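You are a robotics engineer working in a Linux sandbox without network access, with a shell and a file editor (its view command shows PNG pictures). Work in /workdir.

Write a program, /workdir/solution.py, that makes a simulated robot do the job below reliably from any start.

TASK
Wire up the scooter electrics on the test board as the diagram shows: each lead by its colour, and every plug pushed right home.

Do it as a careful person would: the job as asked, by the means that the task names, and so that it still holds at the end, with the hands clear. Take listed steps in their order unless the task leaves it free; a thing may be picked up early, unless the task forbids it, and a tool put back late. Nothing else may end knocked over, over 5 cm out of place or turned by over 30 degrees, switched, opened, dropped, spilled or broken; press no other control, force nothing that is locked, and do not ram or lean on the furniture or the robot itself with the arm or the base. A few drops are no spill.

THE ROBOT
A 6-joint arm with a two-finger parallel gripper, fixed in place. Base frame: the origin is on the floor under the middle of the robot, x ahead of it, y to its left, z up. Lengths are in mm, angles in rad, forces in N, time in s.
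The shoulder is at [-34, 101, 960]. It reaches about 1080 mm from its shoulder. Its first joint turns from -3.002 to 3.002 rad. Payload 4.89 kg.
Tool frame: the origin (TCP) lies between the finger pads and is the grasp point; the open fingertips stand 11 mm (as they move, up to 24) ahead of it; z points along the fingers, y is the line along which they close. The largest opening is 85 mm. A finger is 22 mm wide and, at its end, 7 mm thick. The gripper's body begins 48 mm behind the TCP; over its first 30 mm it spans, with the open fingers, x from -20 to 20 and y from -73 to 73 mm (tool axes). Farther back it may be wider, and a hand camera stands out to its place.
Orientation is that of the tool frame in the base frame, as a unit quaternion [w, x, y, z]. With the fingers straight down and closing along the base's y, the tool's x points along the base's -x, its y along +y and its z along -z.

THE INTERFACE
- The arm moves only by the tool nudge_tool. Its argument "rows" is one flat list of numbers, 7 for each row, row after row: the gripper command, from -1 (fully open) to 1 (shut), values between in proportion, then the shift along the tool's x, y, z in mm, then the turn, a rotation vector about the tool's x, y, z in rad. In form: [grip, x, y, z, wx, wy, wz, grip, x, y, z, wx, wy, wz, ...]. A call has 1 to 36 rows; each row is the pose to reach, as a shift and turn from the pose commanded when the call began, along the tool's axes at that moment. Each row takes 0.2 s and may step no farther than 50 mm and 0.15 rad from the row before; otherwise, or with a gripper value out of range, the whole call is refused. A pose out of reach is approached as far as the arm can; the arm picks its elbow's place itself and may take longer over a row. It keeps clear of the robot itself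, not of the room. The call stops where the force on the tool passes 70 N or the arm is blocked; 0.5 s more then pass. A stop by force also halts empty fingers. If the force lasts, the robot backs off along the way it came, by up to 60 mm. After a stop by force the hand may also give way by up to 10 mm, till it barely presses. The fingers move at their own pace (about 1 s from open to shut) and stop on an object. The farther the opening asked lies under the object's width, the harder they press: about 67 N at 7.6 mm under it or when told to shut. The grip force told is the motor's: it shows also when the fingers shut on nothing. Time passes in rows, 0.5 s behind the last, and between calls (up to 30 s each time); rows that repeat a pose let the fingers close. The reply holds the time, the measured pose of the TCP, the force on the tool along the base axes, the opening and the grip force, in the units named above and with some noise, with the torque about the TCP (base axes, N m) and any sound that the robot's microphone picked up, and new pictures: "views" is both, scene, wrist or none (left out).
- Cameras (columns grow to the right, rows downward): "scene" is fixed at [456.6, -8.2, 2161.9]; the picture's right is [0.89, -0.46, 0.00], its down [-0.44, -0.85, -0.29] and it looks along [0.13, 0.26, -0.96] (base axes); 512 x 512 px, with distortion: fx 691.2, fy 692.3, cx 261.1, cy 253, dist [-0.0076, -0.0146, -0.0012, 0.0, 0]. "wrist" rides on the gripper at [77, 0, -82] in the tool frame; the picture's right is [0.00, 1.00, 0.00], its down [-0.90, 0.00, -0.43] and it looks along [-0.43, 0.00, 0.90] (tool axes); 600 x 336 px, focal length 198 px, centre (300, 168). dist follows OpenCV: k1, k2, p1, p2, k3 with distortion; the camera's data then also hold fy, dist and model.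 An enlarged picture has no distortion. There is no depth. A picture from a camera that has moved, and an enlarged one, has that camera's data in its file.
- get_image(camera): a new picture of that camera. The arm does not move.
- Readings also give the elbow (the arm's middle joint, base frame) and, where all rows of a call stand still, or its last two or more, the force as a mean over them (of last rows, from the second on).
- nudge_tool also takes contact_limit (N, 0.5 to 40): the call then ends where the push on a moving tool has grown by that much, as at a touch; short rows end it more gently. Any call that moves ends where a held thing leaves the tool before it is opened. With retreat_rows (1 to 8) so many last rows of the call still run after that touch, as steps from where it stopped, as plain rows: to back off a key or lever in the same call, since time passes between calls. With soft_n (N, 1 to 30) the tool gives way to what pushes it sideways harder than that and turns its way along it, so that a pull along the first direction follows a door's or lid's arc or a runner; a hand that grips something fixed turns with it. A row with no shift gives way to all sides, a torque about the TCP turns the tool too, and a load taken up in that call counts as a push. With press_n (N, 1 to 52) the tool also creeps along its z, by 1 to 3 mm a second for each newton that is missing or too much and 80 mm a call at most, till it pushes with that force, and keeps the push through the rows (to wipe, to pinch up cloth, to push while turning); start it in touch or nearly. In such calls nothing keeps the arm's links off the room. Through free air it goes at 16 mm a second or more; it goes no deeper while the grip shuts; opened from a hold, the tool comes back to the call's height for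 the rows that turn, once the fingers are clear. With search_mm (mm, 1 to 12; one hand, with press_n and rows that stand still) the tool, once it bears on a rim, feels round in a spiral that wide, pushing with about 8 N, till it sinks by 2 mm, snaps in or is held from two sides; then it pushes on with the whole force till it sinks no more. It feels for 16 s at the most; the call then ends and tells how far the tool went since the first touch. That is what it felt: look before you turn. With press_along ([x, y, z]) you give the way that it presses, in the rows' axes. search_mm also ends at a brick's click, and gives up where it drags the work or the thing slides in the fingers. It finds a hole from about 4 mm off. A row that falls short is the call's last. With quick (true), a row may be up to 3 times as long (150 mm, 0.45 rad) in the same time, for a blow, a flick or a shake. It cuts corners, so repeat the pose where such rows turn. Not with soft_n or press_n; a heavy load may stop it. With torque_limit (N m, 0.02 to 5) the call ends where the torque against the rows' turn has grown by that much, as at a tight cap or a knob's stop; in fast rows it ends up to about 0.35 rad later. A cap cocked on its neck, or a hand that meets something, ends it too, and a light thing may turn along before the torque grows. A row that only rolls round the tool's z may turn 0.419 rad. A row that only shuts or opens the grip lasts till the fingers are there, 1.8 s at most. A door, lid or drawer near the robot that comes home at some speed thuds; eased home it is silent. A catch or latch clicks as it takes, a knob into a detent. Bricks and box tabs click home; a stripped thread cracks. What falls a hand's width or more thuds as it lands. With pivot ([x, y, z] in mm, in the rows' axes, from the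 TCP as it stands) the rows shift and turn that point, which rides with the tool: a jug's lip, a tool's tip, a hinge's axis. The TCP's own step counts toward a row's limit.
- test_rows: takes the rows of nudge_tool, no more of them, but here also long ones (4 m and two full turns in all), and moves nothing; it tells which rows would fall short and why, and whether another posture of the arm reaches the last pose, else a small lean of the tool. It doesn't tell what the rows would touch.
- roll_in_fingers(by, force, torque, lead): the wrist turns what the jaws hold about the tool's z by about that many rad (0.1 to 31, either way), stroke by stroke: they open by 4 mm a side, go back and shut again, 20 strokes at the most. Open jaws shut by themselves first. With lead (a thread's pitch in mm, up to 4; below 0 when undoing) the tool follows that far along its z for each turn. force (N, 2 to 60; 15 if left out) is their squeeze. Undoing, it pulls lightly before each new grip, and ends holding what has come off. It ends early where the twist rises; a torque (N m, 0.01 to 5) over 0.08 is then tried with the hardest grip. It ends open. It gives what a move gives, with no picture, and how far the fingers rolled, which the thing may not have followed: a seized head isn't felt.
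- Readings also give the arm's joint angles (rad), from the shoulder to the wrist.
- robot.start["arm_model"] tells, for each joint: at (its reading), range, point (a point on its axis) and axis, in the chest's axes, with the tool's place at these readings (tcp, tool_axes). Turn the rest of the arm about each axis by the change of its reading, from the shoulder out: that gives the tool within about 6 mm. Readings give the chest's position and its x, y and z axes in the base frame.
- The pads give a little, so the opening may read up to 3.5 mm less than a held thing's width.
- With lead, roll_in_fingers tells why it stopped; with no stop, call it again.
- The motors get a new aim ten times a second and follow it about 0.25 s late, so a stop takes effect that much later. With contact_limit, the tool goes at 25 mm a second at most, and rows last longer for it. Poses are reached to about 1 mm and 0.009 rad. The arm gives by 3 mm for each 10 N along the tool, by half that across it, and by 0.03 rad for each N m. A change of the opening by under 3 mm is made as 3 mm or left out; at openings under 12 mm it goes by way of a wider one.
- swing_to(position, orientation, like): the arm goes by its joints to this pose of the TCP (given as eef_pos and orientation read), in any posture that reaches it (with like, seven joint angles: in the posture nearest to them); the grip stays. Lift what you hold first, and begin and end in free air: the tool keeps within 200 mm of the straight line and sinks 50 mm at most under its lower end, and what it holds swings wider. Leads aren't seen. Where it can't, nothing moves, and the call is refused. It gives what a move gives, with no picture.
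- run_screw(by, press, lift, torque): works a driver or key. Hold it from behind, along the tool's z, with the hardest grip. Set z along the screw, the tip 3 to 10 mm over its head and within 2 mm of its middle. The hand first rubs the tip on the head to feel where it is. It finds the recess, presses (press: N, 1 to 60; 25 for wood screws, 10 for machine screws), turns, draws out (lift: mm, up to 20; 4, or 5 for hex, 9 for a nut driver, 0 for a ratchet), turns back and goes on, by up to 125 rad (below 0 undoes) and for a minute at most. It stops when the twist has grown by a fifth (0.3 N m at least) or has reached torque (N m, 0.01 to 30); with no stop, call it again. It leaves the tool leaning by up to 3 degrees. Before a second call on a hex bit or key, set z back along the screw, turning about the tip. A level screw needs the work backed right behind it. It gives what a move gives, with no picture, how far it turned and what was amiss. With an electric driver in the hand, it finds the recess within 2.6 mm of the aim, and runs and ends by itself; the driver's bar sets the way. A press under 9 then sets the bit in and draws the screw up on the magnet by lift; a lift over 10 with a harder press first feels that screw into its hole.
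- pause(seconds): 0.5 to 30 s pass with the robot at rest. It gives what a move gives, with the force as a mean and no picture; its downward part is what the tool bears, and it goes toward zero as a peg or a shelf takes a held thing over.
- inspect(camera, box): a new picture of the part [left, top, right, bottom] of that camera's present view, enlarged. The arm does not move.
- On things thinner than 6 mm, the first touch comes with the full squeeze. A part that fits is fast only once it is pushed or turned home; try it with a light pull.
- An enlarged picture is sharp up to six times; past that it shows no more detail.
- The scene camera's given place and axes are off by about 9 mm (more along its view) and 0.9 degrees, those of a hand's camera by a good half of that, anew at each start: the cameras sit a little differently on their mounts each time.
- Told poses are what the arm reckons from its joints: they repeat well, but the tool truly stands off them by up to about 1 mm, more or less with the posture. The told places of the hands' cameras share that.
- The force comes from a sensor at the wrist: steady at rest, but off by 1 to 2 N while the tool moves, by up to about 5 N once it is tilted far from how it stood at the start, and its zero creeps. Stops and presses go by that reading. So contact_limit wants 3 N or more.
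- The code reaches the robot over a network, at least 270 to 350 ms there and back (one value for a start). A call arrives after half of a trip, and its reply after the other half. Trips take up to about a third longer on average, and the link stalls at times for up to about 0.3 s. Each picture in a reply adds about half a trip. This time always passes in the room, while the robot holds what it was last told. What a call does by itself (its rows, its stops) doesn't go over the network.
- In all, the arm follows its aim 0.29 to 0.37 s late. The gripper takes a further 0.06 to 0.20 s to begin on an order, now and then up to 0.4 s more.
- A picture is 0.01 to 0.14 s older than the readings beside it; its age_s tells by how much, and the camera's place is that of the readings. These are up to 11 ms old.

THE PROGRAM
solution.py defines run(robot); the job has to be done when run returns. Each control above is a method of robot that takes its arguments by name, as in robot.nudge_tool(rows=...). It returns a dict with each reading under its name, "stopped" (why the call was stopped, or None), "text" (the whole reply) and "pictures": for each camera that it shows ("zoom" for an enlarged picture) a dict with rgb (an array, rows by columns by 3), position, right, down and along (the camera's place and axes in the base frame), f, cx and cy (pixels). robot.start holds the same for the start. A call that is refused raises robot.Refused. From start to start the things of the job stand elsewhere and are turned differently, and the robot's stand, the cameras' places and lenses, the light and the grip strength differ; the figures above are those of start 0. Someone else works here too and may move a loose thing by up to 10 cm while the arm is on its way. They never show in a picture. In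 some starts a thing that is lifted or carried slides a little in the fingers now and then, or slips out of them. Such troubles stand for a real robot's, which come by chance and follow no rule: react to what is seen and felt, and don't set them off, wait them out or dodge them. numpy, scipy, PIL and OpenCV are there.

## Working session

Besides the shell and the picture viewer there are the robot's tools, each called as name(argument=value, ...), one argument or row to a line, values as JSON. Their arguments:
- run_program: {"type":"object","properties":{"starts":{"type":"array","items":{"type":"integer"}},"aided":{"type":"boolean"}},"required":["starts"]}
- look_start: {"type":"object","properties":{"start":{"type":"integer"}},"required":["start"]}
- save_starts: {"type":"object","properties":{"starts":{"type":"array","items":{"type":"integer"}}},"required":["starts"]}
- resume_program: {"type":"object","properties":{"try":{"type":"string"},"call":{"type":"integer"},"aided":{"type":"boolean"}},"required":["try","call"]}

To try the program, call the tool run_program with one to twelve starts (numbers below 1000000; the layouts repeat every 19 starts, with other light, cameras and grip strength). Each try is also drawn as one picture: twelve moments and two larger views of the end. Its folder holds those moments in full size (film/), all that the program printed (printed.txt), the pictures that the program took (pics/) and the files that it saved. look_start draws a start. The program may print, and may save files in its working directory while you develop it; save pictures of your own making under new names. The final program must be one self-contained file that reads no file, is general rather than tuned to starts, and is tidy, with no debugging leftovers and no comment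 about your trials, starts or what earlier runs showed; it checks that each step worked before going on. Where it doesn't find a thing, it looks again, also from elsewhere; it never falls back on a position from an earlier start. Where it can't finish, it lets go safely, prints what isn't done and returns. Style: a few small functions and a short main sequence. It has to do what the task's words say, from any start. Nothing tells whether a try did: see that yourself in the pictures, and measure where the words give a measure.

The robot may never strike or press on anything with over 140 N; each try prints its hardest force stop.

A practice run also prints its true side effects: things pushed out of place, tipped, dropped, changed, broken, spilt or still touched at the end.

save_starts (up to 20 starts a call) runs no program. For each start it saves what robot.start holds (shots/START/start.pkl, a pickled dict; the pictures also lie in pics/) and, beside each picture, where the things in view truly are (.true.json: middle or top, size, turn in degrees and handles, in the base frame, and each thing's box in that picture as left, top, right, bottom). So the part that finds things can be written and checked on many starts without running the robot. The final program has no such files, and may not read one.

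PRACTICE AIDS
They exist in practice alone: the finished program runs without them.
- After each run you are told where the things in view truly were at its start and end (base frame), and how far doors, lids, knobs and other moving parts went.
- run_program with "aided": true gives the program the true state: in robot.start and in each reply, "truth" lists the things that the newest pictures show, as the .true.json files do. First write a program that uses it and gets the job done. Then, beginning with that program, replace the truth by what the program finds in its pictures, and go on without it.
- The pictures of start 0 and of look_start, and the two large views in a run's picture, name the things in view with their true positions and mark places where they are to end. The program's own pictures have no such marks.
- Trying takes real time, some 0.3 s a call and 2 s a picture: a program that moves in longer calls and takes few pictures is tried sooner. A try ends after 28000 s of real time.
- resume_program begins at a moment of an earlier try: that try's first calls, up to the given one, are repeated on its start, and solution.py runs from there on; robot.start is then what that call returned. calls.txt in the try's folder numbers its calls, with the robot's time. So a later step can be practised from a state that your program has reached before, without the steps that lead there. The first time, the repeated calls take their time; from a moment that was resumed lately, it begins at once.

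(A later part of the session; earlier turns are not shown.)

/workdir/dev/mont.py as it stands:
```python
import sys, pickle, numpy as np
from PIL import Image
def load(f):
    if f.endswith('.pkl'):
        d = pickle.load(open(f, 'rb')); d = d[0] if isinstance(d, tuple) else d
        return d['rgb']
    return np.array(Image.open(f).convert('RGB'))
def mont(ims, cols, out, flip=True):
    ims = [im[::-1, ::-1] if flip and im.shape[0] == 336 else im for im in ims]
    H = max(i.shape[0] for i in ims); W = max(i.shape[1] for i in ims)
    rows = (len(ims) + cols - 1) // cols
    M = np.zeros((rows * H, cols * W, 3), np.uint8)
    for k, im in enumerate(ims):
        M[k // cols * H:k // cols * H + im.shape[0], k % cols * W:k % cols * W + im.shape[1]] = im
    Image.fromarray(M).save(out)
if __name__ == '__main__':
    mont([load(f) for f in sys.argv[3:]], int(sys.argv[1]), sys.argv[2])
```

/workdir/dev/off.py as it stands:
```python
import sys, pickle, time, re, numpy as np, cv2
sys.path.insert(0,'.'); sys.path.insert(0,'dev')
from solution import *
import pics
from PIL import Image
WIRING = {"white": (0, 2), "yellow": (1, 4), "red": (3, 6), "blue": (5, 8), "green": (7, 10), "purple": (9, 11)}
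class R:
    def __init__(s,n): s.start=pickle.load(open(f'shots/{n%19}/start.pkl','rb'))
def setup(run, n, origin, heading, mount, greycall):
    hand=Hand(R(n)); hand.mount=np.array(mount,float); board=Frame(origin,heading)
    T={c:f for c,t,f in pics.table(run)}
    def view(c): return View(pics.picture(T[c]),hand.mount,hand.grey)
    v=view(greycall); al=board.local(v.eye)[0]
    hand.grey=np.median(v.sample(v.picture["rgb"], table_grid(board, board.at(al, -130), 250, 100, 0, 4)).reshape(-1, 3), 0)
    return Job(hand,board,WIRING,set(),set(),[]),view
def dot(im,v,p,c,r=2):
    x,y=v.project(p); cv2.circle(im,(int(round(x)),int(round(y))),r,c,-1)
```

```bash
cd /workdir && sed -n 1,420p solution.py
```

```text
"""Wires the scooter test board as its diagram shows.

Lengths are in mm, angles in rad, forces in N. A place at the board is given as
(along, depth, height): along the row of sockets from the first one, in from the
units' faces (negative in front of them), and up from the table.
"""
from collections import namedtuple
from itertools import combinations

import cv2
import numpy as np
from scipy import ndimage
from scipy.optimize import least_squares
from scipy.spatial.transform import Rotation

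UP = np.array([0.0, 0.0, 1.0])
HUES = {"red": 3, "yellow": 54, "green": 135, "blue": 218, "purple": 275}
COLOURS = [*HUES, "white"]

# The test board.
SOCKETS = np.array([0, 95, 145, 240, 290, 340, 430, 480, 530, 580, 660, 735.0])
SOCKET_HEIGHT, SOCKET_RADIUS = 42.0, 3.25
STATOR, IGNITION, SWITCH = 290.0, 505.0, 660.0  # the middles of three units
BOX_HEIGHT, KNOB_DEPTH, KNOB_HEIGHT = 72.0, 32.0, 90.0  # their tops; the windings and the button on them
BENCH_HEIGHT = 740.0  # only for the first rough look; the survey measures it
BENCH_FRONT, DIAGRAM_DEPTH = -260.0, 260.0

# A lead. A plug's face is measured from its middle.
PLUG_RADIUS, PLUG_FACE = 6.5, 14.0
PIN_STARTED, PLUG_PLAY = 8.7, 1.5  # short of home by less, its pin is in the hole; by less still, it is home
CORD_RADIUS, CORD_LENGTH = 1.75, 295.0

# The arm and the hand.
ARM_SPAN, ARM_FOLDED, WRIST_OUT, WRIST_ASIDE, WRIST_BACK = 803.0, 300.0, 100.0, 133.0, 242.0
FINGER_LENGTH, FINGER_HALF_WIDTH = 23.7, 11.0
CAMERA, CAMERA_AXES = np.array([77.0, 0.0, -82.0]), np.array([[0, 1, 0], [-0.9, 0, -0.43], [-0.43, 0, 0.9]])
HAND_CORNERS = np.array([(x, side * y, z) for side in (-1, 1) for x, y, z in (
    (-11, 20, 24), (11, 20, 24), (-11, 30, 0), (11, 30, 0), (-20, 68, -45), (20, 68, -45), (100, 48, -60))])
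LEAN, WRIST_RANGE, GIVE = 0.2, 2.75, 0.3  # GIVE is in mm for each N
OPEN, AJAR, NARROW, SHUT = 85.0, 25.0, 17.0, 0.0

Pose = namedtuple("Pose", "position heading lean")
Plug = namedtuple("Plug", "centre axis")


class Failed(Exception):
    """A step did not work."""


# ---------------------------------------------------------------- geometry

def unit(v):
    return v / np.linalg.norm(v, axis=-1, keepdims=True)


def wrap(angle):
    return (angle + np.pi) % (2 * np.pi) - np.pi


def direction(heading, tilt=0.0):
    return np.array([np.cos(heading) * np.cos(tilt), np.sin(heading) * np.cos(tilt), np.sin(tilt)])


def heading_of(v):
    return np.arctan2(v[1], v[0])


def tool_axes(heading, lean):
    """Fingers down and leaning towards the heading, the camera behind them."""
    x, z = -direction(heading, lean), direction(heading, lean - np.pi / 2)
    return np.column_stack([x, np.cross(z, x), z])


class Frame:
    """An upright frame whose second axis points along a heading."""

    def __init__(self, origin, heading):
        self.origin, self.heading = np.asarray(origin, float), heading
        self.axes = np.array([direction(heading - np.pi / 2), direction(heading), UP])

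    def at(self, along, depth, height=0.0):
        return self.origin + np.stack(np.broadcast_arrays(along, depth, height), -1) @ self.axes

    def local(self, point):
        return (point - self.origin) @ self.axes.T

    def grid(self, half_width, half_depth, step):
        return self.at(*np.meshgrid(np.arange(-half_width, half_width + 1e-6, step),
                                    np.arange(-half_depth, half_depth + 1e-6, step)))


class View:
    """A picture with its camera, corrected by the error of the camera's mount."""

    def __init__(self, picture, mount=np.zeros(6), grey=1.0):
        told = np.column_stack([picture["right"], picture["down"], picture["along"]])
        self.picture, self.grey = picture, grey
        self.eye = picture["position"] + told @ mount[:3]
        self.axes = told @ Rotation.from_rotvec(mount[3:]).as_matrix()

    def project(self, points):
        picture, q = self.picture, (points - self.eye) @ self.axes
        xy = q[..., :2] / np.maximum(q[..., 2:], 1.0)
        if "dist" in picture:
            r2 = np.minimum((xy ** 2).sum(-1, keepdims=True), 1.0)
            xy = xy * (1 + r2 * (picture["dist"][0] + r2 * picture["dist"][1]))
        return xy * picture["f"] + [picture["cx"] - 0.5, picture["cy"] - 0.5]

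    def sample(self, image, points, outside=0.0):
        pixels = self.project(points).astype(np.float32)
        return cv2.remap(image, pixels, None, cv2.INTER_LINEAR, borderValue=(outside,) * 3)

    def rgb(self):
        """The picture in units of the table's grey, with burnt-out parts kept neutral."""
        return np.minimum(self.picture["rgb"] / self.grey, 255 / np.max(self.grey)).astype(np.float32)

    def tint(self, colour):
        """How strongly each pixel shows a colour."""
        hue, saturation, value = cv2.split(cv2.cvtColor(self.rgb(), cv2.COLOR_RGB2HSV))
        if colour == "white":
            return (self.picture["rgb"] / self.grey).max(2).astype(np.float32) * np.clip(1 - 2 * saturation, 0, 1)
        off = (hue - HUES[colour] + 180) % 360 - 180
        return value * saturation * np.exp(-(off / 16) ** 2)

    def mask(self, colour):
        """1 where a lead of that colour shows against the table, else 0."""
        tint = self.tint(colour)
        if colour != "white":
            return np.clip(tint / 0.2 - 0.6, 0, 1)
        level = np.where(tint < 0.5, 100, np.minimum(100 * tint, 255)).astype(np.uint8)
        table = cv2.medianBlur(level, int(self.picture["f"] / 4) | 1) / np.float32(100)
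        return np.clip((tint / table - 1.1) / 0.12, 0, 1)


def find_edges(view, image, points, normals, reach):
    """Where the image falls most steeply along each normal: offsets and heights of the steps."""
    steps = np.linspace(-reach, reach, 41)
    profiles = view.sample(image, points[:, None] + steps[:, None] * normals[:, None])
    pixel = np.linalg.norm(points[0] - view.eye) / view.picture["f"]
    width = max(pixel / (steps[1] - steps[0]), 1.0)
    fall = -ndimage.gaussian_filter1d(profiles, width, axis=1, order=1, mode="nearest")
    return steps[fall.argmax(1)], 2.5 * width * fall.max(1)


# ---------------------------------------------------------------- the hand

class Hand:
    """The robot's hand with its camera."""

    def __init__(self, robot):
        self.robot, self.gap, self.heard = robot, AJAR, ""
        self.mount, self.grey = np.zeros(6), 1.0
        self.shoulder = np.add(robot.start["chest position"], robot.start["arm_model"]["point"][0])
        self._read(robot.start)

    def _read(self, reply):
        w, x, y, z = reply["orientation"]
        self.reply = reply
        self.heard += "".join(line for line in reply["text"].splitlines() if line.startswith("heard"))
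        self.position = np.array(reply["eef_pos"])
        self.axes = Rotation.from_quat([x, y, z, w]).as_matrix()
        self.heading = np.arctan2(-self.axes[0, 1], self.axes[1, 1])
        self.lean = np.arctan2(-self.axes[2, 0], -self.axes[2, 2])

    def _row(self, pose):
        shift = (pose.position - self.position) @ self.axes
        turn = Rotation.from_matrix(self.axes.T @ tool_axes(pose.heading, pose.lean)).as_rotvec()
        return [float(v) for v in (1 - 2 * self.gap / OPEN, *shift, *turn)]

    def _stay(self, count, **options):
        self._read(self.robot.nudge_tool(rows=[1 - 2 * self.gap / OPEN, 0, 0, 0, 0, 0, 0] * count, **options))

    def shifted(self, shift=0.0):
        return Pose(self.position + shift, self.heading, self.lean)

    def wrist_angle(self, pose):
        """About how far the wrist stands from the middle of its range."""
        return wrap(pose.heading - heading_of(pose.position - self.shoulder) + 0.2)

    def reaches(self, pose):
        """Whether the arm gets there with its elbow still bent."""
        x, y, z = pose.position - WRIST_BACK * tool_axes(pose.heading, pose.lean)[:, 2] - self.shoulder
        return np.hypot(np.sqrt(max(x * x + y * y - WRIST_ASIDE ** 2, 0)) - WRIST_OUT, z) < ARM_SPAN

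    def stretched(self, pose):
        """A pose, leaning either way by as little as it takes to be in reach."""
        poses = [pose._replace(lean=pose.lean + more) for more in sorted(np.arange(-14, 15) / 20, key=abs)]
        return next(filter(self.reaches, poses), pose)

    def move(self, *poses, step=45.0, limit=None):
        """Goes straight from pose to pose; False if a touch, a slip or the arm's reach ended the move."""
        path = [self.shifted()]
        for pose in poses:
            last = path[-1]
            turn = wrap(pose.heading - last.heading)
            turn += 2 * np.pi * round((self.wrist_angle(pose) - self.wrist_angle(last) - turn) / (2 * np.pi))
            shift, tip = pose.position - last.position, pose.lean - last.lean
            count = 1 + int(max(np.linalg.norm(shift) / step, np.hypot(turn, tip) / 0.13))
            path += [Pose(last.position + k * shift, last.heading + k * turn, last.lean + k * tip)
                     for k in np.arange(1, count + 1) / count]
        options = {} if limit is None else {"contact_limit": limit}
        per_call = 36 if np.ptp([pose.heading for pose in path]) < 2.5 else 18
        for first in range(1, len(path), per_call):
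            rows = [v for pose in path[first:first + per_call] for v in self._row(pose)]
            self._read(self.robot.nudge_tool(rows=rows, **options))
            if self.reply["stopped"] or "out of reach" in self.reply["text"]:
                return False
        return True

    def grip(self, gap):
        """Drives the fingers to an opening and returns the opening that they reach."""
        self.gap = gap
        self._stay(2)
        return self.reply["finger_gap"]

    def feel_for_hole(self, way):
        self._stay(3, press_n=10, search_mm=4, press_along=[float(v) for v in way @ self.axes])

    def ease_off(self, way):
        """Takes back a push along a way, so that the hand stays put when it lets go."""
        push = -way @ self.reply["contact_force"]
        if push > 3:
            self.move(self.shifted(-GIVE * push * way), step=3)

    def look(self, point, zoom):
        """An enlarged picture from the hand's camera, with a point as near its middle as may be."""
        start = self.robot.start["pictures"]["wrist"]
        size = np.array(start["rgb"].shape[1::-1], float)
        sight = CAMERA_AXES @ ((point - self.position) @ self.axes - CAMERA) - self.mount[:3]
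        middle = size / 2 + start["f"] * sight[:2] / sight[2]
        corner = np.clip(middle - size / zoom / 2, 0, size - size / zoom)
        box = [int(round(v)) for v in (*corner, *(corner + size / zoom))]
        return View(self.robot.inspect(camera="wrist", box=box)["pictures"]["zoom"], self.mount, self.grey)

    def vantage(self, point, heading, lean, distance, slant):
        """The pose that sees a point from a distance, a slant ahead of the fingers' line.

        It leans more than asked where the arm would not reach."""
        for lean in lean + np.arange(0, 0.6, 0.05):
            eye = point - distance * direction(heading, lean + slant - np.pi / 2)
            pose = Pose(eye - tool_axes(heading, lean) @ CAMERA, heading, lean)
            if self.reaches(pose):
                break
        return pose

# ---------------------------------------------------------------- the board

def spot_board(picture):
    """The board's rough frame: orange windings, and a red button on a yellow box with a blue box beside it."""
    view = View(picture, grey=np.median(picture["rgb"].reshape(-1, 3), 0))
    hue, saturation, value = cv2.split(cv2.cvtColor(view.rgb(), cv2.COLOR_RGB2HSV))
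    orange, red, yellow, blue = (
        np.float32((np.abs((hue - middle + 180) % 360 - 180) < 13) & (saturation > least) & (value > 0.3))
        for middle, least in ((20, 0.5), (0, 0.45), (53, 0.45), (226, 0.35)))
    grid = Frame((BENCH_HEIGHT + KNOB_HEIGHT) * UP, 0.0).grid(1350, 1350, 3.0)

    def blobs(mask, size):
        plan = view.sample(mask, grid)
        peaks = cv2.GaussianBlur(plan, (0, 0), size) - cv2.GaussianBlur(plan, (0, 0), 2.5 * size)
        return grid[(peaks > 0.08) & (peaks == ndimage.maximum_filter(peaks, 15))]

    def through(stator, switch):
        centre = Frame((stator + switch) / 2, heading_of(switch - stator) + np.pi / 2)
        return Frame(centre.at(-(STATOR + SWITCH) / 2, -KNOB_DEPTH, -KNOB_HEIGHT), centre.heading)

    def likeness(board):
        return np.prod([view.sample(mask, Frame(board.at(along, KNOB_DEPTH, BOX_HEIGHT), board.heading)
                                    .grid(half_width, 30, 4)).mean()
                        for mask, along, half_width in ((blue, IGNITION, 100), (yellow, SWITCH, 28))])

    switches = blobs(red, 2.5)
    board = max((through(stator, switch) for stator in blobs(orange, 6.5) for switch in switches
                 if abs(np.linalg.norm(switch - stator) - (SWITCH - STATOR)) < 35), key=likeness, default=None)
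    if board is None or likeness(board) < 0.15:
        raise Failed("the board is not in view")
    return board


def spot_sockets(view, board, along, half_width, half_height, step=0.25):
    """Middles of the dark discs with a bright rim on the units' faces, around a place on the row."""
    grid = board.at(*np.broadcast_arrays(along + np.arange(-half_width, half_width, step), 0.0,
                                         SOCKET_HEIGHT + np.arange(-half_height, half_height, step)[:, None]))
    image = np.log(cv2.GaussianBlur(view.picture["rgb"].mean(2, dtype=np.float32), (0, 0), 0.5) + 15)
    face = view.sample(image, grid, outside=np.log(15))
    inner = cv2.dilate(cv2.blur(face, (5, 5)), cv2.getStructuringElement(cv2.MORPH_ELLIPSE, (11, 11)))
    angles = np.linspace(0, 2 * np.pi, 16, endpoint=False)
    ring = np.column_stack([np.sin(angles), np.cos(angles)])
    rim = np.min([np.max([np.roll(face, np.round(radius / step * way).astype(int), (0, 1))
                          for radius in (3.2, 3.5, 3.8, 4.1)], 0) for way in ring], 0)
    score = cv2.blur(rim - inner, (3, 3))
    normals = ring @ board.axes[[2, 0]]
    found = []
    for centre in grid[(score > 0.1) & (score == ndimage.maximum_filter(score, 25))]:
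        for _ in range(3):
            offsets, _ = find_edges(view, -image, centre + SOCKET_RADIUS * normals, normals, 1.0)
            centre = centre + 2 * offsets @ normals / len(normals)
        if offsets.std() < 0.25 and abs(offsets.mean()) < 0.6:
            found.append(centre)
    return np.reshape(found, (-1, 3))


def fit_board(sightings, board, mount):
    """The board's frame and the camera's mount that best explain (picture, socket, pixel) sightings."""
    def errors(x):
        frame = Frame(x[:3], x[3])
        misses = [View(picture, x[4:]).project(frame.at(SOCKETS[socket], 0, SOCKET_HEIGHT)) - pixel
                  for picture, socket, pixel in sightings]
        return np.concatenate([*misses, x[4:] / [10, 10, 20, 0.02, 0.02, 0.02]])

    fit = least_squares(errors, [*board.origin, board.heading, *mount], loss="soft_l1", x_scale="jac")
    misses = np.linalg.norm(fit.fun[:-6].reshape(-1, 2), axis=1)
    return Frame(fit.x[:3], fit.x[3]), fit.x[4:], misses


def name_sockets(spots, board, most_shift):
    """Numbers the (view, point) spots that lie as the sockets do, up to one common shift."""
    places = board.local(np.reshape([point for _, point in spots], (-1, 3)))
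    shifts = places[:, None] - np.column_stack([SOCKETS, 0 * SOCKETS, 0 * SOCKETS + SOCKET_HEIGHT])
    guesses = [np.zeros(3), *shifts[np.linalg.norm(shifts, axis=-1) < most_shift]]
    agree = max((np.linalg.norm(shifts - guess, axis=-1) < 9 for guess in guesses), key=np.sum)
    return [(spots[k][0].picture, socket, spots[k][0].project(spots[k][1]))
            for k, socket in np.argwhere(agree)]


def survey(hand, board):
    """Measures the board and the camera's mount from the sockets, seen from afar and then from near."""
    def look(along, turn, lean, distance):
        target = board.at(along, 0, SOCKET_HEIGHT)
        hand.move(hand.vantage(target, board.heading + turn, lean, distance, 0.55))
        return hand.look(target, 2.2).picture, along

    def refit(shots, half_height, most_shift):
        views = [(View(picture, hand.mount), along) for picture, along in shots]
        spots = [(view, point) for view, along in views
                 for point in spot_sockets(view, board, along, 170, half_height)]
        sightings = name_sockets(spots, board, most_shift)
        frame, hand.mount, misses = fit_board(sightings, board, hand.mount)
        if (misses < 2).sum() < 2 * len(shots):
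            raise Failed("too few sockets are in view")
        return frame

    hand.mount = np.zeros(6)
    shots = [look(along, 0, 0.55, 235) for along in (120, 390, 630)]
    board = refit(shots, 35, 110)
    board = refit(shots, 12, 0)
    shots += [look(*pose, 200) for pose in ((670, -0.4, 0.3), (520, 0.6, 0.55), (400, -0.6, 0.15),
                                            (240, 0.6, 0.15), (130, -0.6, 0.55), (60, 0, LEAN))]
    board = refit(shots, 16, 0)
    return refit(shots, 8, 0)


def outlooks(hand):
    """Pictures in which to seek the board: the first one, then those of both cameras as the arm swings about."""
    yield hand.robot.start["pictures"]["scene"]
    first_heading = heading_of(hand.position - hand.shoulder)
    for swing in (0.0, 0.6, -0.6, 1.2, -1.2):
        rise = max(hand.shoulder[2] + 120 - hand.position[2], 0)
        headings = np.linspace(heading_of(hand.position - hand.shoulder), first_heading + swing, 5)
        hand.move(hand.shifted(rise * UP), *[Pose(hand.shoulder + 470 * direction(h, 0.5), h, 0) for h in headings])
        yield from [hand.robot.get_image(camera=camera)["pictures"][camera] for camera in ("wrist", "scene")]


def find_board(hand):
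    for picture in outlooks(hand):
        try:
            return survey(hand, spot_board(picture))
        except Failed as trouble:
            print(f"Looking again: {trouble}.")
    raise Failed("the board was not found")


# ---------------------------------------------------------------- the diagram

def spot_wiring(view, board, step=1.25):
    """The two sockets of each colour, from the wires that leave a row of twelve black terminals, or None."""
    along, height = np.meshgrid(np.arange(-150, 1000, step), np.arange(450, -50, -step))
    grid = board.at(along, DIAGRAM_DEPTH, height)
    value = view.sample(view.picture["rgb"].max(2).astype(np.float32), grid) + 1
    paper = cv2.morphologyEx(value, cv2.MORPH_CLOSE, np.ones((17, 17)))
    dark = cv2.GaussianBlur(1 - value / paper, (0, 0), 1.8)
    dots = np.argwhere((dark > 0.4) & (dark == ndimage.maximum_filter(dark, 13)))
    dots = dots[np.argsort(dots[:, 1])]
    tints = [cv2.dilate(cv2.blur(view.sample(view.tint(colour), grid), (3, 5)), np.ones((1, 5))) for colour in HUES]
    wires = np.roll(np.argmax([*tints, np.full_like(value, 0.1)], 0), -10, axis=0)[tuple(dots.T)]
    rows = [np.abs((dots - a) @ (unit(b - a)[::-1] * [1, -1])) < 2.5 for a, b in combinations(dots, 2)]
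    rows = [row for row in rows if np.array_equal(np.bincount(wires[row]), [2] * len(COLOURS))]
    if not rows:
        return None
    order = wires[max(rows, key=lambda row: dark[tuple(dots[row].T)].sum())]
    return {colour: tuple(np.flatnonzero(order == k).tolist()) for k, colour in enumerate(COLOURS)}


def read_diagram(hand, board):
    """Reads the diagram that stands behind the board, from other places if need be."""
    for along, distance in ((420, 520), (420, 450), (260, 520), (580, 520), (420, 600)):
        target = board.at(along, DIAGRAM_DEPTH, 170)
        hand.move(hand.vantage(target, board.heading, 0.7, distance, 0.25))
        wiring = spot_wiring(hand.look(target, 1.8), board)
        if wiring:
            return wiring
    raise Failed("the diagram could not be read")



# ---------------------------------------------------------------- seeing leads

# Patterns of (weight, from, to along the thing, from, to beside its axis).
PLUG_PATTERN = ((1.0, -13, 13, 0, 5), (0.3, -27, -17, 0, 2.5), (-0.4, 19, 28, 0, 6),
                (-0.5, -14, 14, 11, 15), (-0.2, -28, -20, 6.5, 10))
CORD_PATTERN = ((1.0, -10, 10, 0, 1.5), (-5.0, -14, 14, 4.4, 17))
FINGER_PATTERN = ((1.0, -15, 15, 0, 17),)


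def match(mask, pattern, turns, step):
    """How well a mask seen from above fits a pattern, for each turn and place."""
    x, y = np.meshgrid(*[np.arange(-33, 33.1, step)] * 2)
    scores = []
    for turn in turns:
        along, aside = x * np.cos(turn) + y * np.sin(turn), np.abs(y * np.cos(turn) - x * np.sin(turn))
        areas = [(weight, (along >= a) & (along <= b) & (aside >= c) & (aside <= d)) for weight, a, b, c, d in pattern]
```

run_program(
  starts=[618,100187,200090,300031,400013,500036,600018,700035,800036,900018,50031,75001],
)

```text
start 618: the program ran to its end; ended at 654 s after 294 calls; force stops 0; side effects: none; picture: runs/030_start618/film.png
truly, at the start (base frame, mm): yellow lead middle [157.0, 441.0, 743.0]; yellow plug middle [176.0, 538.0, 746.0], turned -33.0 degrees; yellow plug middle [236.0, 499.0, 746.0], turned -33.0 degrees; red lead middle [284.0, 274.0, 743.0]; red plug middle [352.0, 346.0, 746.0], turned -65.0 degrees; red plug middle [382.0, 281.0, 746.0], turned -65.0 degrees; white lead middle [378.0, 305.0, 743.0]; white plug middle [423.0, 393.0, 746.0], turned -48.0 degrees; white plug middle [471.0, 340.0, 746.0], turned -48.0 degrees; purple lead middle [488.0, 186.0, 743.0]; purple plug middle [501.0, 284.0, 746.0], turned -29.0 degrees; purple plug middle [564.0, 249.0, 746.0], turned -29.0 degrees; blue lead middle [497.0, 94.0, 743.0]; blue plug middle [575.0, 153.0, 746.0], turned -74.0 degrees; blue plug middle [595.0, 84.0, 746.0], turned -74.0 degrees; green lead middle [726.0, -84.0, 743.0]
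truly, at the end (base frame, mm): yellow lead middle [378.0, 395.0, 767.0]; yellow plug middle [363.0, 518.0, 782.0], turned -45.0 degrees; yellow plug middle [500.0, 380.0, 782.0], turned -46.0 degrees; red lead middle [478.0, 293.0, 764.0]; red plug middle [465.0, 415.0, 782.0], turned -45.0 degrees; red plug middle [599.0, 281.0, 782.0], turned -46.0 degrees; white lead middle [287.0, 474.0, 765.0]; white plug middle [295.0, 585.0, 782.0], turned -45.0 degrees; white plug middle [398.0, 483.0, 782.0], turned -45.0 degrees; purple lead middle [701.0, 61.0, 765.0]; purple plug middle [706.0, 175.0, 782.0], turned -45.0 degrees; purple plug middle [815.0, 66.0, 782.0], turned -45.0 degrees; blue lead middle [548.0, 223.0, 767.0]; blue plug middle [536.0, 345.0, 782.0], turned -44.0 degrees; blue plug middle [670.0, 211.0, 782.0], turned -45.0 degrees; green lead middle [642.0, 127.0, 767.0]
All leads are plugged in.

start 100187: the program ran to its end; ended at 681 s after 310 calls; force stops 0; side effects: none; picture: runs/030_start100187/film.png
truly, at the start (base frame, mm): yellow lead middle [344.0, 398.0, 741.0]; yellow plug middle [383.0, 488.0, 746.0], turned -44.0 degrees; yellow plug middle [434.0, 438.0, 746.0], turned -44.0 degrees; red lead middle [425.0, 446.0, 743.0]; red plug middle [462.0, 541.0, 746.0], turned -62.0 degrees; red plug middle [495.0, 478.0, 746.0], turned -62.0 degrees; white lead middle [492.0, 375.0, 743.0]; white plug middle [566.0, 440.0, 746.0], turned -70.0 degrees; white plug middle [591.0, 373.0, 746.0], turned -70.0 degrees; purple lead middle [630.0, 226.0, 744.0]; purple plug middle [661.0, 320.0, 746.0], turned -40.0 degrees; purple plug middle [717.0, 274.0, 747.0], turned -40.0 degrees; blue lead middle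 [682.0, 181.0, 743.0]; blue plug middle [754.0, 249.0, 746.0], turned -67.0 degrees; blue plug middle [781.0, 182.0, 746.0], turned -68.0 degrees; green lead middle [853.0, -8.0, 743.0]
truly, at the end (base frame, mm): yellow lead middle [520.0, 466.0, 765.0]; yellow plug middle [504.0, 589.0, 782.0], turned -45.0 degrees; yellow plug middle [642.0, 451.0, 782.0], turned -45.0 degrees; red lead middle [628.0, 362.0, 760.0]; red plug middle [606.0, 486.0, 782.0], turned -45.0 degrees; red plug middle [741.0, 352.0, 782.0], turned -45.0 degrees; white lead middle [428.0, 545.0, 764.0]; white plug middle [437.0, 656.0, 782.0], turned -45.0 degrees; white plug middle [539.0, 554.0, 782.0], turned -45.0 degrees; purple lead middle [842.0, 132.0, 772.0]; purple plug middle [957.0, 136.0, 782.0], turned 135.0 degrees; purple plug middle [847.0, 246.0, 782.0], turned 135.0 degrees; blue lead middle [690.0, 294.0, 765.0]; blue plug middle [677.0, 415.0, 782.0], turned -44.0 degrees; blue plug middle [811.0, 281.0, 782.0], turned -45.0 degrees; green lead middle [783.0, 197.0, 766.0]
All leads are plugged in.

start 200090: the program ran to its end; ended at 609 s after 293 calls; force stops 0; side effects: none; picture: runs/030_start200090/film.png
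truly, at the start (base frame, mm): yellow lead middle [347.0, 301.0, 743.0]; yellow plug middle [406.0, 380.0, 746.0], turned -58.0 degrees; yellow plug middle [444.0, 319.0, 746.0], turned -58.0 degrees; red lead middle [513.0, 255.0, 743.0]; red plug middle [533.0, 352.0, 746.0], turned -33.0 degrees; red plug middle [593.0, 313.0, 746.0], turned -33.0 degrees; white lead middle [571.0, 175.0, 743.0]; white plug middle [631.0, 253.0, 746.0], turned -59.0 degrees; white plug middle [669.0, 192.0, 746.0], turned -59.0 degrees; purple lead middle [686.0, 51.0, 743.0]; purple plug middle [708.0, 146.0, 746.0], turned -35.0 degrees; purple plug middle [768.0, 105.0, 746.0], turned -35.0 degrees; blue lead middle [782.0, -51.0, 743.0]; blue plug middle [808.0, 44.0, 746.0], turned -36.0 degrees; blue plug middle [866.0, 1.0, 746.0], turned -36.0 degrees; green lead middle [866.0, -129.0, 743.0]
truly, at the end (base frame, mm): yellow lead middle [555.0, 289.0, 767.0]; yellow plug middle [539.0, 412.0, 782.0], turned -45.0 degrees; yellow plug middle [677.0, 274.0, 782.0], turned -45.0 degrees; red lead middle [655.0, 188.0, 764.0]; red plug middle [642.0, 310.0, 782.0], turned -45.0 degrees; red plug middle [776.0, 175.0, 782.0], turned -46.0 degrees; white lead middle [464.0, 368.0, 764.0]; white plug middle [472.0, 479.0, 782.0], turned -46.0 degrees; white plug middle [575.0, 377.0, 782.0], turned -45.0 degrees; purple lead middle [878.0, -45.0, 766.0]; purple plug middle [882.0, 69.0, 782.0], turned -45.0 degrees; purple plug middle [992.0, -40.0, 782.0], turned -44.0 degrees; blue lead middle [725.0, 118.0, 767.0]; blue plug middle [713.0, 239.0, 782.0], turned -45.0 degrees; blue plug middle [847.0, 105.0, 782.0], turned -45.0 degrees; green lead middle [818.0, 20.0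, 768.0]
All leads are plugged in.

start 300031: the program ran to its end; ended at 797 s after 354 calls; force stops 0; side effects: none; picture: runs/030_start300031/film.png
truly, at the start (base frame, mm): yellow lead middle [446.0, 381.0, 743.0]; yellow plug middle [422.0, 477.0, 746.0], turned -8.0 degrees; yellow plug middle [494.0, 467.0, 746.0], turned -8.0 degrees; red lead middle [540.0, 371.0, 743.0]; red plug middle [577.0, 463.0, 746.0], turned -43.0 degrees; red plug middle [629.0, 414.0, 746.0], turned -43.0 degrees; white lead middle [623.0, 234.0, 743.0]; white plug middle [651.0, 329.0, 746.0], turned -38.0 degrees; white plug middle [708.0, 285.0, 746.0], turned -38.0 degrees; purple lead middle [703.0, 142.0, 743.0]; purple plug middle [746.0, 231.0, 746.0], turned -47.0 degrees; purple plug middle [795.0, 178.0, 746.0], turned -47.0 degrees; blue lead middle [796.0, 68.0, 743.0]; blue plug middle [827.0, 161.0, 746.0], turned -39.0 degrees; blue plug middle [883.0, 116.0, 746.0], turned -39.0 degrees; green lead middle [910.0, -40.0, 743.0]
truly, at the end (base frame, mm): yellow lead middle [590.0, 395.0, 766.0]; yellow plug middle [575.0, 518.0, 782.0], turned -45.0 degrees; yellow plug middle [712.0, 380.0, 782.0], turned -46.0 degrees; red lead middle [690.0, 299.0, 766.0]; red plug middle [811.0, 282.0, 782.0], turned -46.0 degrees; red plug middle [677.0, 416.0, 782.0], turned 135.0 degrees; white lead middle [500.0, 474.0, 764.0]; white plug middle [507.0, 585.0, 782.0], turned -45.0 degrees; white plug middle [610.0, 483.0, 782.0], turned -45.0 degrees; purple lead middle [915.0, 60.0, 767.0]; purple plug middle [918.0, 175.0, 782.0], turned -45.0 degrees; purple plug middle [1027.0, 65.0, 782.0], turned -44.0 degrees; blue lead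 middle [759.0, 223.0, 771.0]; blue plug middle [748.0, 345.0, 782.0], turned -44.0 degrees; blue plug middle [882.0, 211.0, 782.0], turned -45.0 degrees; green lead middle [854.0, 126.0, 767.0]
Setback with the red lead: the plug was not heard to snap in.
Setback with the red lead: the plug is not where it was seen.
All leads are plugged in.

start 400013: the program ran to its end; ended at 707 s after 327 calls; force stops 0; side effects: none; picture: runs/030_start400013/film.png
truly, at the start (base frame, mm): yellow lead middle [285.0, 536.0, 743.0]; yellow plug middle [332.0, 623.0, 746.0], turned -50.0 degrees; yellow plug middle [378.0, 568.0, 746.0], turned -50.0 degrees; red lead middle [364.0, 319.0, 742.0]; red plug middle [416.0, 403.0, 746.0], turned -54.0 degrees; red plug middle [459.0, 345.0, 746.0], turned -54.0 degrees; white lead middle [473.0, 367.0, 743.0]; white plug middle [522.0, 453.0, 746.0], turned -51.0 degrees; white plug middle [567.0, 397.0, 746.0], turned -51.0 degrees; purple lead middle [543.0, 214.0, 743.0]; purple plug middle [559.0, 311.0, 746.0], turned -31.0 degrees; purple plug middle [621.0, 274.0, 746.0], turned -31.0 degrees; blue lead middle [514.0, 158.0, 743.0]; blue plug middle [556.0, 248.0, 747.0], turned -45.0 degrees; blue plug middle [605.0, 195.0, 746.0], turned -46.0 degrees; green lead middle [688.0, 142.0, 743.0]
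truly, at the end (base frame, mm): yellow lead middle [449.0, 465.0, 767.0]; yellow plug middle [433.0, 589.0, 782.0], turned -45.0 degrees; yellow plug middle [571.0, 451.0, 782.0], turned -45.0 degrees; red lead middle [548.0, 364.0, 765.0]; red plug middle [536.0, 486.0, 782.0], turned -45.0 degrees; red plug middle [670.0, 352.0, 782.0], turned -45.0 degrees; white lead middle [358.0, 545.0, 765.0]; white plug middle [366.0, 656.0, 782.0], turned -45.0 degrees; white plug middle [469.0, 553.0, 782.0], turned -45.0 degrees; purple lead middle [772.0, 132.0, 766.0]; purple plug middle [776.0, 246.0, 782.0], turned -45.0 degrees; purple plug middle [886.0, 136.0, 782.0], turned -45.0 degrees; blue lead middle [618.0, 294.0, 767.0]; blue plug middle [607.0, 416.0, 782.0], turned -45.0 degrees; blue plug middle [741.0, 281.0, 782.0], turned -45.0 degrees; green lead middle [712.0, 197.0, 766.0]
Setback with the purple lead: the plug was not heard to snap in.
All leads are plugged in.

start 500036: the program ran to its end; ended at 658 s after 305 calls; force stops 0; side effects: none; picture: runs/030_start500036/film.png
truly, at the start (base frame, mm): yellow lead middle [328.0, 512.0, 743.0]; yellow plug middle [369.0, 603.0, 746.0], turned -46.0 degrees; yellow plug middle [418.0, 550.0, 747.0], turned -45.0 degrees; red lead middle [418.0, 527.0, 743.0]; red plug middle [499.0, 583.0, 746.0], turned -77.0 degrees; red plug middle [516.0, 513.0, 746.0], turned -77.0 degrees; white lead middle [544.0, 363.0, 743.0]; white plug middle [575.0, 457.0, 746.0], turned -39.0 degrees; white plug middle [631.0, 411.0, 746.0], turned -39.0 degrees; purple lead middle [660.0, 314.0, 743.0]; purple plug middle [730.0, 383.0, 746.0], turned -67.0 degrees; purple plug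 middle [758.0, 317.0, 746.0], turned -67.0 degrees; blue lead middle [714.0, 119.0, 742.0]; blue plug middle [688.0, 213.0, 747.0], turned 2.0 degrees; blue plug middle [721.0, 206.0, 747.0], turned 17.0 degrees; green lead middle [801.0, 96.0, 743.0]
truly, at the end (base frame, mm): yellow lead middle [556.0, 501.0, 765.0]; yellow plug middle [539.0, 624.0, 782.0], turned -45.0 degrees; yellow plug middle [677.0, 486.0, 782.0], turned -45.0 degrees; red lead middle [655.0, 401.0, 762.0]; red plug middle [642.0, 522.0, 782.0], turned -45.0 degrees; red plug middle [776.0, 387.0, 782.0], turned -45.0 degrees; white lead middle [464.0, 580.0, 763.0]; white plug middle [472.0, 691.0, 782.0], turned -45.0 degrees; white plug middle [575.0, 589.0, 782.0], turned -45.0 degrees; purple lead middle [878.0, 167.0, 766.0]; purple plug middle [882.0, 281.0, 782.0], turned -45.0 degrees; purple plug middle [992.0, 171.0, 782.0], turned -45.0 degrees; blue lead middle [725.0, 329.0, 765.0]; blue plug middle [713.0, 451.0, 782.0], turned -44.0 degrees; blue plug middle [847.0, 317.0, 782.0], turned -45.0 degrees; green lead middle [818.0, 233.0, 766.0]
All leads are plugged in.

start 600018: the program ran to its end; ended at 100 s after 51 calls; force stops 0; side effects: none; picture: runs/030_start600018/film.png
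truly, at the start (base frame, mm): yellow lead middle [349.0, 476.0, 743.0]; yellow plug middle [353.0, 574.0, 746.0], turned -24.0 degrees; yellow plug middle [418.0, 545.0, 746.0], turned -24.0 degrees; red lead middle [442.0, 342.0, 743.0]; red plug middle [468.0, 438.0, 746.0], turned -37.0 degrees; red plug middle [525.0, 395.0, 746.0], turned -37.0 degrees; white lead middle [523.0, 298.0, 743.0]; white plug middle [579.0, 380.0, 746.0], turned -56.0 degrees; white plug middle [619.0, 320.0, 746.0], turned -56.0 degrees; purple lead middle [659.0, 233.0, 743.0]; purple plug middle [712.0, 315.0, 746.0], turned -55.0 degrees; purple plug middle [754.0, 256.0, 746.0], turned -55.0 degrees; blue lead middle [778.0, 95.0, 743.0]; blue plug middle [818.0, 185.0, 746.0], turned -45.0 degrees; blue plug middle [869.0, 134.0, 746.0], turned -45.0 degrees; green lead middle [823.0, -51.0, 743.0]
truly, at the end (base frame, mm): yellow lead middle [349.0, 476.0, 743.0]; yellow plug middle [353.0, 574.0, 746.0], turned -24.0 degrees; yellow plug middle [418.0, 545.0, 746.0], turned -24.0 degrees; red lead middle [442.0, 342.0, 743.0]; red plug middle [468.0, 438.0, 746.0], turned -37.0 degrees; red plug middle [525.0, 395.0, 746.0], turned -37.0 degrees; white lead middle [523.0, 298.0, 743.0]; white plug middle [579.0, 380.0, 746.0], turned -56.0 degrees; white plug middle [619.0, 320.0, 746.0], turned -56.0 degrees; purple lead middle [659.0, 233.0, 743.0]; purple plug middle [712.0, 315.0, 746.0], turned -55.0 degrees; purple plug middle [754.0, 256.0, 746.0], turned -55.0 degrees; blue lead middle [778.0, 95.0, 743.0]; blue plug middle [818.0, 185.0, 746.0], turned -45.0 degrees; blue plug middle [869.0, 134.0, 746.0], turned -45.0 degrees; green lead middle [823.0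, -51.0, 743.0]
Looking again: too few sockets are in view.
Looking again: the board is not in view.
Looking again: too few sockets are in view.
Looking again: the board is not in view.
Looking again: too few sockets are in view.
Looking again: the board is not in view.
Looking again: too few sockets are in view.
Looking again: the board is not in view.
Looking again: too few sockets are in view.
Looking again: the board is not in view.
Looking again: too few sockets are in view.
Not done: the board was not found.

start 700035: the program ran to its end; ended at 643 s after 294 calls; force stops 0; side effects: none; picture: runs/030_start700035/film.png
truly, at the start (base frame, mm): yellow lead middle [323.0, 419.0, 741.0]; yellow plug middle [348.0, 515.0, 746.0], turned -36.0 degrees; yellow plug middle [406.0, 472.0, 746.0], turned -36.0 degrees; red lead middle [448.0, 415.0, 743.0]; red plug middle [512.0, 491.0, 746.0], turned -62.0 degrees; red plug middle [546.0, 427.0, 746.0], turned -62.0 degrees; white lead middle [608.0, 300.0, 743.0]; white plug middle [630.0, 397.0, 746.0], turned -34.0 degrees; white plug middle [689.0, 356.0, 746.0], turned -34.0 degrees; purple lead middle [663.0, 209.0, 743.0]; purple plug middle [723.0, 286.0, 746.0], turned -59.0 degrees; purple plug middle [760.0, 225.0, 746.0], turned -59.0 degrees; blue lead middle [721.0, 54.0, 743.0]; blue plug middle [740.0, 151.0, 746.0], turned -32.0 degrees; blue plug middle [801.0, 112.0, 746.0], turned -32.0 degrees; green lead middle [841.0, -11.0, 743.0]
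truly, at the end (base frame, mm): yellow lead middle [555.0, 430.0, 766.0]; yellow plug middle [539.0, 553.0, 782.0], turned -45.0 degrees; yellow plug middle [677.0, 416.0, 782.0], turned -46.0 degrees; red lead middle [655.0, 329.0, 764.0]; red plug middle [642.0, 451.0, 782.0], turned -45.0 degrees; red plug middle [776.0, 317.0, 782.0], turned -46.0 degrees; white lead middle [464.0, 509.0, 764.0]; white plug middle [472.0, 621.0, 782.0], turned -46.0 degrees; white plug middle [574.0, 518.0, 782.0], turned -45.0 degrees; purple lead middle [878.0, 97.0, 764.0]; purple plug middle [882.0, 211.0, 782.0], turned -45.0 degrees; purple plug middle [992.0, 101.0, 782.0], turned -44.0 degrees; blue lead middle [725.0, 259.0, 766.0]; blue plug middle [713.0, 380.0, 782.0], turned -44.0 degrees; blue plug middle [847.0, 246.0, 782.0], turned -45.0 degrees; green lead middle [819.0, 162.0, 765.0]
All leads are plugged in.

start 800036: the program ran to its end; ended at 635 s after 296 calls; force stops 0; side effects: none; picture: runs/030_start800036/film.png
truly, at the start (base frame, mm): yellow lead middle [252.0, 320.0, 743.0]; yellow plug middle [332.0, 376.0, 746.0], turned -77.0 degrees; yellow plug middle [349.0, 306.0, 746.0], turned -77.0 degrees; red lead middle [417.0, 230.0, 743.0]; red plug middle [439.0, 326.0, 746.0], turned -35.0 degrees; red plug middle [499.0, 285.0, 746.0], turned -35.0 degrees; white lead middle [502.0, 97.0, 743.0]; white plug middle [552.0, 182.0, 746.0], turned -52.0 degrees; white plug middle [597.0, 125.0, 746.0], turned -52.0 degrees; purple lead middle [608.0, 39.0, 743.0]; purple plug middle [656.0, 125.0, 746.0], turned -51.0 degrees; purple plug middle [702.0, 69.0, 746.0], turned -51.0 degrees; blue lead middle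 [697.0, -113.0, 743.0]; blue plug middle [726.0, -19.0, 746.0], turned -38.0 degrees; blue plug middle [782.0, -64.0, 746.0], turned -38.0 degrees; green lead middle [788.0, -199.0, 743.0]
truly, at the end (base frame, mm): yellow lead middle [520.0, 253.0, 766.0]; yellow plug middle [504.0, 377.0, 782.0], turned -45.0 degrees; yellow plug middle [641.0, 238.0, 781.0], turned -45.0 degrees; red lead middle [620.0, 152.0, 764.0]; red plug middle [607.0, 274.0, 782.0], turned -45.0 degrees; red plug middle [741.0, 140.0, 782.0], turned -45.0 degrees; white lead middle [427.0, 334.0, 765.0]; white plug middle [437.0, 444.0, 782.0], turned -45.0 degrees; white plug middle [539.0, 341.0, 782.0], turned -45.0 degrees; purple lead middle [843.0, -80.0, 766.0]; purple plug middle [847.0, 34.0, 782.0], turned -45.0 degrees; purple plug middle [957.0, -76.0, 782.0], turned -45.0 degrees; blue lead middle [689.0, 81.0, 769.0]; blue plug middle [677.0, 203.0, 782.0], turned -44.0 degrees; blue plug middle [811.0, 69.0, 782.0], turned -45.0 degrees; green lead middle [783.0, -15.0, 767.0]
All leads are plugged in.

start 900018: the program ran to its end; ended at 629 s after 299 calls; force stops 0; side effects: none; picture: runs/030_start900018/film.png
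truly, at the start (base frame, mm): yellow lead middle [275.0, 519.0, 743.0]; yellow plug middle [304.0, 613.0, 746.0], turned -39.0 degrees; yellow plug middle [360.0, 568.0, 746.0], turned -39.0 degrees; red lead middle [307.0, 407.0, 743.0]; red plug middle [379.0, 474.0, 746.0], turned -69.0 degrees; red plug middle [405.0, 407.0, 746.0], turned -69.0 degrees; white lead middle [459.0, 327.0, 743.0]; white plug middle [496.0, 419.0, 746.0], turned -43.0 degrees; white plug middle [548.0, 370.0, 746.0], turned -43.0 degrees; purple lead middle [545.0, 226.0, 743.0]; purple plug middle [579.0, 319.0, 746.0], turned -41.0 degrees; purple plug middle [633.0, 271.0, 746.0], turned -41.0 degrees; blue lead middle [602.0, 107.0, 743.0]; blue plug middle [624.0, 203.0, 746.0], turned -34.0 degrees; blue plug middle [683.0, 163.0, 746.0], turned -34.0 degrees; green lead middle [770.0, 46.0, 743.0]
truly, at the end (base frame, mm): yellow lead middle [449.0, 466.0, 766.0]; yellow plug middle [433.0, 589.0, 782.0], turned -45.0 degrees; yellow plug middle [571.0, 451.0, 782.0], turned -46.0 degrees; red lead middle [549.0, 364.0, 764.0]; red plug middle [536.0, 486.0, 782.0], turned -45.0 degrees; red plug middle [670.0, 352.0, 782.0], turned -46.0 degrees; white lead middle [358.0, 545.0, 764.0]; white plug middle [366.0, 656.0, 782.0], turned -46.0 degrees; white plug middle [468.0, 554.0, 782.0], turned -45.0 degrees; purple lead middle [772.0, 132.0, 765.0]; purple plug middle [776.0, 246.0, 782.0], turned -45.0 degrees; purple plug middle [886.0, 136.0, 782.0], turned -45.0 degrees; blue lead middle [619.0, 294.0, 766.0]; blue plug middle [606.0, 415.0, 782.0], turned -44.0 degrees; blue plug middle [741.0, 281.0, 782.0], turned -45.0 degrees; green lead middle [712.0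, 197.0, 766.0]
All leads are plugged in.

start 50031: the program ran to its end; ended at 610 s after 291 calls; force stops 0; side effects: none; picture: runs/030_start50031/film.png
truly, at the start (base frame, mm): yellow lead middle [416.0, 409.0, 743.0]; yellow plug middle [430.0, 506.0, 746.0], turned -29.0 degrees; yellow plug middle [492.0, 471.0, 746.0], turned -29.0 degrees; red lead middle [523.0, 375.0, 743.0]; red plug middle [564.0, 465.0, 746.0], turned -46.0 degrees; red plug middle [614.0, 413.0, 746.0], turned -46.0 degrees; white lead middle [611.0, 260.0, 743.0]; white plug middle [659.0, 346.0, 746.0], turned -50.0 degrees; white plug middle [705.0, 291.0, 746.0], turned -50.0 degrees; purple lead middle [715.0, 166.0, 743.0]; purple plug middle [750.0, 258.0, 746.0], turned -42.0 degrees; purple plug middle [803.0, 210.0, 746.0], turned -42.0 degrees; blue lead middle [651.0, 114.0, 742.0]; blue plug middle [724.0, 179.0, 747.0], turned -69.0 degrees; blue plug middle [749.0, 113.0, 746.0], turned -69.0 degrees; green lead middle [874.0, 12.0, 743.0]
truly, at the end (base frame, mm): yellow lead middle [590.0, 395.0, 766.0]; yellow plug middle [575.0, 518.0, 782.0], turned -45.0 degrees; yellow plug middle [712.0, 380.0, 782.0], turned -46.0 degrees; red lead middle [690.0, 294.0, 764.0]; red plug middle [677.0, 416.0, 782.0], turned -45.0 degrees; red plug middle [811.0, 281.0, 782.0], turned -45.0 degrees; white lead middle [499.0, 474.0, 765.0]; white plug middle [507.0, 585.0, 782.0], turned -45.0 degrees; white plug middle [610.0, 483.0, 782.0], turned -45.0 degrees; purple lead middle [913.0, 62.0, 766.0]; purple plug middle [918.0, 175.0, 782.0], turned -45.0 degrees; purple plug middle [1027.0, 66.0, 782.0], turned -45.0 degrees;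 blue lead middle [760.0, 223.0, 767.0]; blue plug middle [748.0, 345.0, 782.0], turned -44.0 degrees; blue plug middle [882.0, 211.0, 782.0], turned -45.0 degrees; green lead middle [854.0, 126.0, 767.0]
All leads are plugged in.

start 75001: the program ran to its end; ended at 617 s after 294 calls; force stops 0; side effects: none; picture: runs/030_start75001/film.png
truly, at the start (base frame, mm): yellow lead middle [403.0, 422.0, 743.0]; yellow plug middle [440.0, 513.0, 746.0], turned -44.0 degrees; yellow plug middle [492.0, 463.0, 746.0], turned -44.0 degrees; red lead middle [456.0, 336.0, 743.0]; red plug middle [521.0, 411.0, 746.0], turned -62.0 degrees; red plug middle [554.0, 347.0, 746.0], turned -62.0 degrees; white lead middle [557.0, 278.0, 743.0]; white plug middle [637.0, 336.0, 746.0], turned -75.0 degrees; white plug middle [656.0, 266.0, 746.0], turned -75.0 degrees; purple lead middle [759.0, 147.0, 743.0]; purple plug middle [752.0, 245.0, 746.0], turned -17.0 degrees; purple plug middle [821.0, 223.0, 746.0], turned -17.0 degrees; blue lead middle [639.0, 113.0, 742.0]; blue plug middle [704.0, 187.0, 746.0], turned -62.0 degrees; blue plug middle [737.0, 124.0, 747.0], turned -63.0 degrees; green lead middle [854.0, 10.0, 743.0]
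truly, at the end (base frame, mm): yellow lead middle [590.0, 394.0, 767.0]; yellow plug middle [575.0, 518.0, 782.0], turned -45.0 degrees; yellow plug middle [712.0, 380.0, 782.0], turned -46.0 degrees; red lead middle [690.0, 293.0, 766.0]; red plug middle [677.0, 415.0, 782.0], turned -45.0 degrees; red plug middle [812.0, 281.0, 782.0], turned -45.0 degrees; white lead middle [499.0, 473.0, 765.0]; white plug middle [508.0, 585.0, 782.0], turned -45.0 degrees; white plug middle [610.0, 483.0, 782.0], turned -45.0 degrees; purple lead middle [914.0, 61.0, 766.0]; purple plug middle [917.0, 175.0, 781.0], turned -45.0 degrees; purple plug middle [1027.0, 65.0, 782.0], turned -45.0 degrees; blue lead middle [759.0, 224.0, 768.0]; blue plug middle [748.0, 345.0, 782.0], turned -44.0 degrees; blue plug middle [882.0, 211.0, 782.0], turned -45.0 degrees; green lead middle [854.0, 126.0, 766.0]
All leads are plugged in.
```

```bash
cd /workdir && ls runs/030_start600018/pics | head -60; cat dev/pics.py; cat dev/runlib.py
```

```text
000_scene.json
000_scene.png
000_wrist.json
000_wrist.png
002_zoom.json
002_zoom.png
005_zoom.json
005_zoom.png
007_zoom.json
007_zoom.png
010_wrist.json
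010_wrist.png
011_scene.json
011_scene.png
013_zoom.json
013_zoom.png
016_zoom.json
016_zoom.png
018_zoom.json
018_zoom.png
021_wrist.json
021_wrist.png
022_scene.json
022_scene.png
024_zoom.json
024_zoom.png
027_zoom.json
027_zoom.png
029_zoom.json
029_zoom.png
032_wrist.json
032_wrist.png
033_scene.json
033_scene.png
036_zoom.json
036_zoom.png
038_zoom.json
038_zoom.png
041_zoom.json
041_zoom.png
044_wrist.json
044_wrist.png
045_scene.json
045_scene.png
047_zoom.json
047_zoom.png
050_zoom.json
050_zoom.png
052_zoom.json
052_zoom.png
055_wrist.json
055_wrist.png
056_scene.json
056_scene.png
059_zoom.json
059_zoom.png
061_zoom.json
061_zoom.png
064_zoom.json
064_zoom.png
"""python3 dev/pics.py RUN COLS out.png call call ...   (call numbers of inspect calls; a-b for a time range with t prefix)"""
import sys, glob, os, cv2, numpy as np, json
sys.path.insert(0, 'dev')
from mont import load
from PIL import Image
def table(run):
    calls = [l.split() for l in open(run + '/calls.txt')]
    ins = [(int(c[0]), float(c[1])) for c in calls if c[3] in ('inspect',)]
    zs = sorted(glob.glob(run + '/pics/*_zoom.png'), key=lambda f: int(os.path.basename(f).split('_')[0]))
    ins = ins[len(ins) - len(zs):]
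    return [(n, t, f) for (n, t), f in zip(ins, zs)]
def picture(f):
    d = json.load(open(f[:-4] + '.json')); d = {k: (np.array(v) if isinstance(v, list) else v) for k, v in d.items()}
    d['rgb'] = load(f); return d
if __name__ == '__main__':
    run, cols, out = sys.argv[1], int(sys.argv[2]), sys.argv[3]
    T = table(run); sel = []
    for a in sys.argv[4:]:
        if a[0] == 't':
            lo, hi = map(float, a[1:].split('-')); sel += [r for r in T if lo <= r[1] <= hi]
        else: sel += [r for r in T if r[0] == int(a)]
    ims = []
    for n, t, f in sel:
        im = load(f); im = np.ascontiguousarray(im[::-1, ::-1]) if im.shape[0] == 336 else im
        im = cv2.resize(im, (600, 336)) if im.shape[0] != 336 else im
        cv2.putText(im, f'{n} {t:.0f}s', (4, 16), 0, 0.55, (0, 255, 255), 2); ims.append(im)
    rows = (len(ims) + cols - 1) // cols
    M = np.zeros((rows * 336, cols * 600, 3), np.uint8)
    for k, im in enumerate(ims): M[k // cols * 336:k // cols * 336 + 336, k % cols * 600:k % cols * 600 + 600] = im
    s = float(os.environ.get('S', 1))
    if s != 1: M = cv2.resize(M, None, fx=s, fy=s, interpolation=cv2.INTER_AREA)
    Image.fromarray(M).save(out); print(len(ims))
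from off import *
import glob, json
def load_run(run):
    txt=open(run+'/log.txt' if glob.glob(run+'/log.txt') else run+'/printed.txt').read(); n=int(run.split('start')[1])
    l=[l for l in txt.splitlines() if l.startswith('survey')][-1]
    nums=[float(x) for x in re.findall(r'-?\d+\.?\d*(?:e-?\d+)?',l)]
    origin,heading,mount=nums[2:5],nums[5],nums[6:-1]
    mount=(mount+[0,0,0])[:6]
    T=pics.table(run); g=next(c for c,t,f in T if abs(json.load(open(f[:-4]+'.json'))['f']-297)<6)
    job,view=setup(run,n,origin,heading,mount,g)
    return job,view,T,txt
def tool_of(pic):
    C=np.column_stack([pic['right'],pic['down'],pic['along']]); a=0.445
    L=np.array([[0,1,0],[-np.cos(a),0,-np.sin(a)],[-np.sin(a),0,np.cos(a)]]).T
    R=C@L.T; return pic['position']-R@CAMERA,R
def zoom_of(f): return json.load(open(f[:-4]+'.json'))['f']/198.3
def held_views(run):
    job,view,T,txt=load_run(run); b=job.board; out=[]
    for c,t,f in T:
        if abs(zoom_of(f)-4.5)<0.15:
            v=view(c); p,R=tool_of(v.picture)
            al=b.local(p)[0]; s=np.abs(SOCKETS-al).argmin(); col=next(k for k,e in WIRING.items() if s in e)
            out.append((c,v,col,Plug(home(b,s).centre-22*direction(b.heading),direction(b.heading)),b))
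    return out
```

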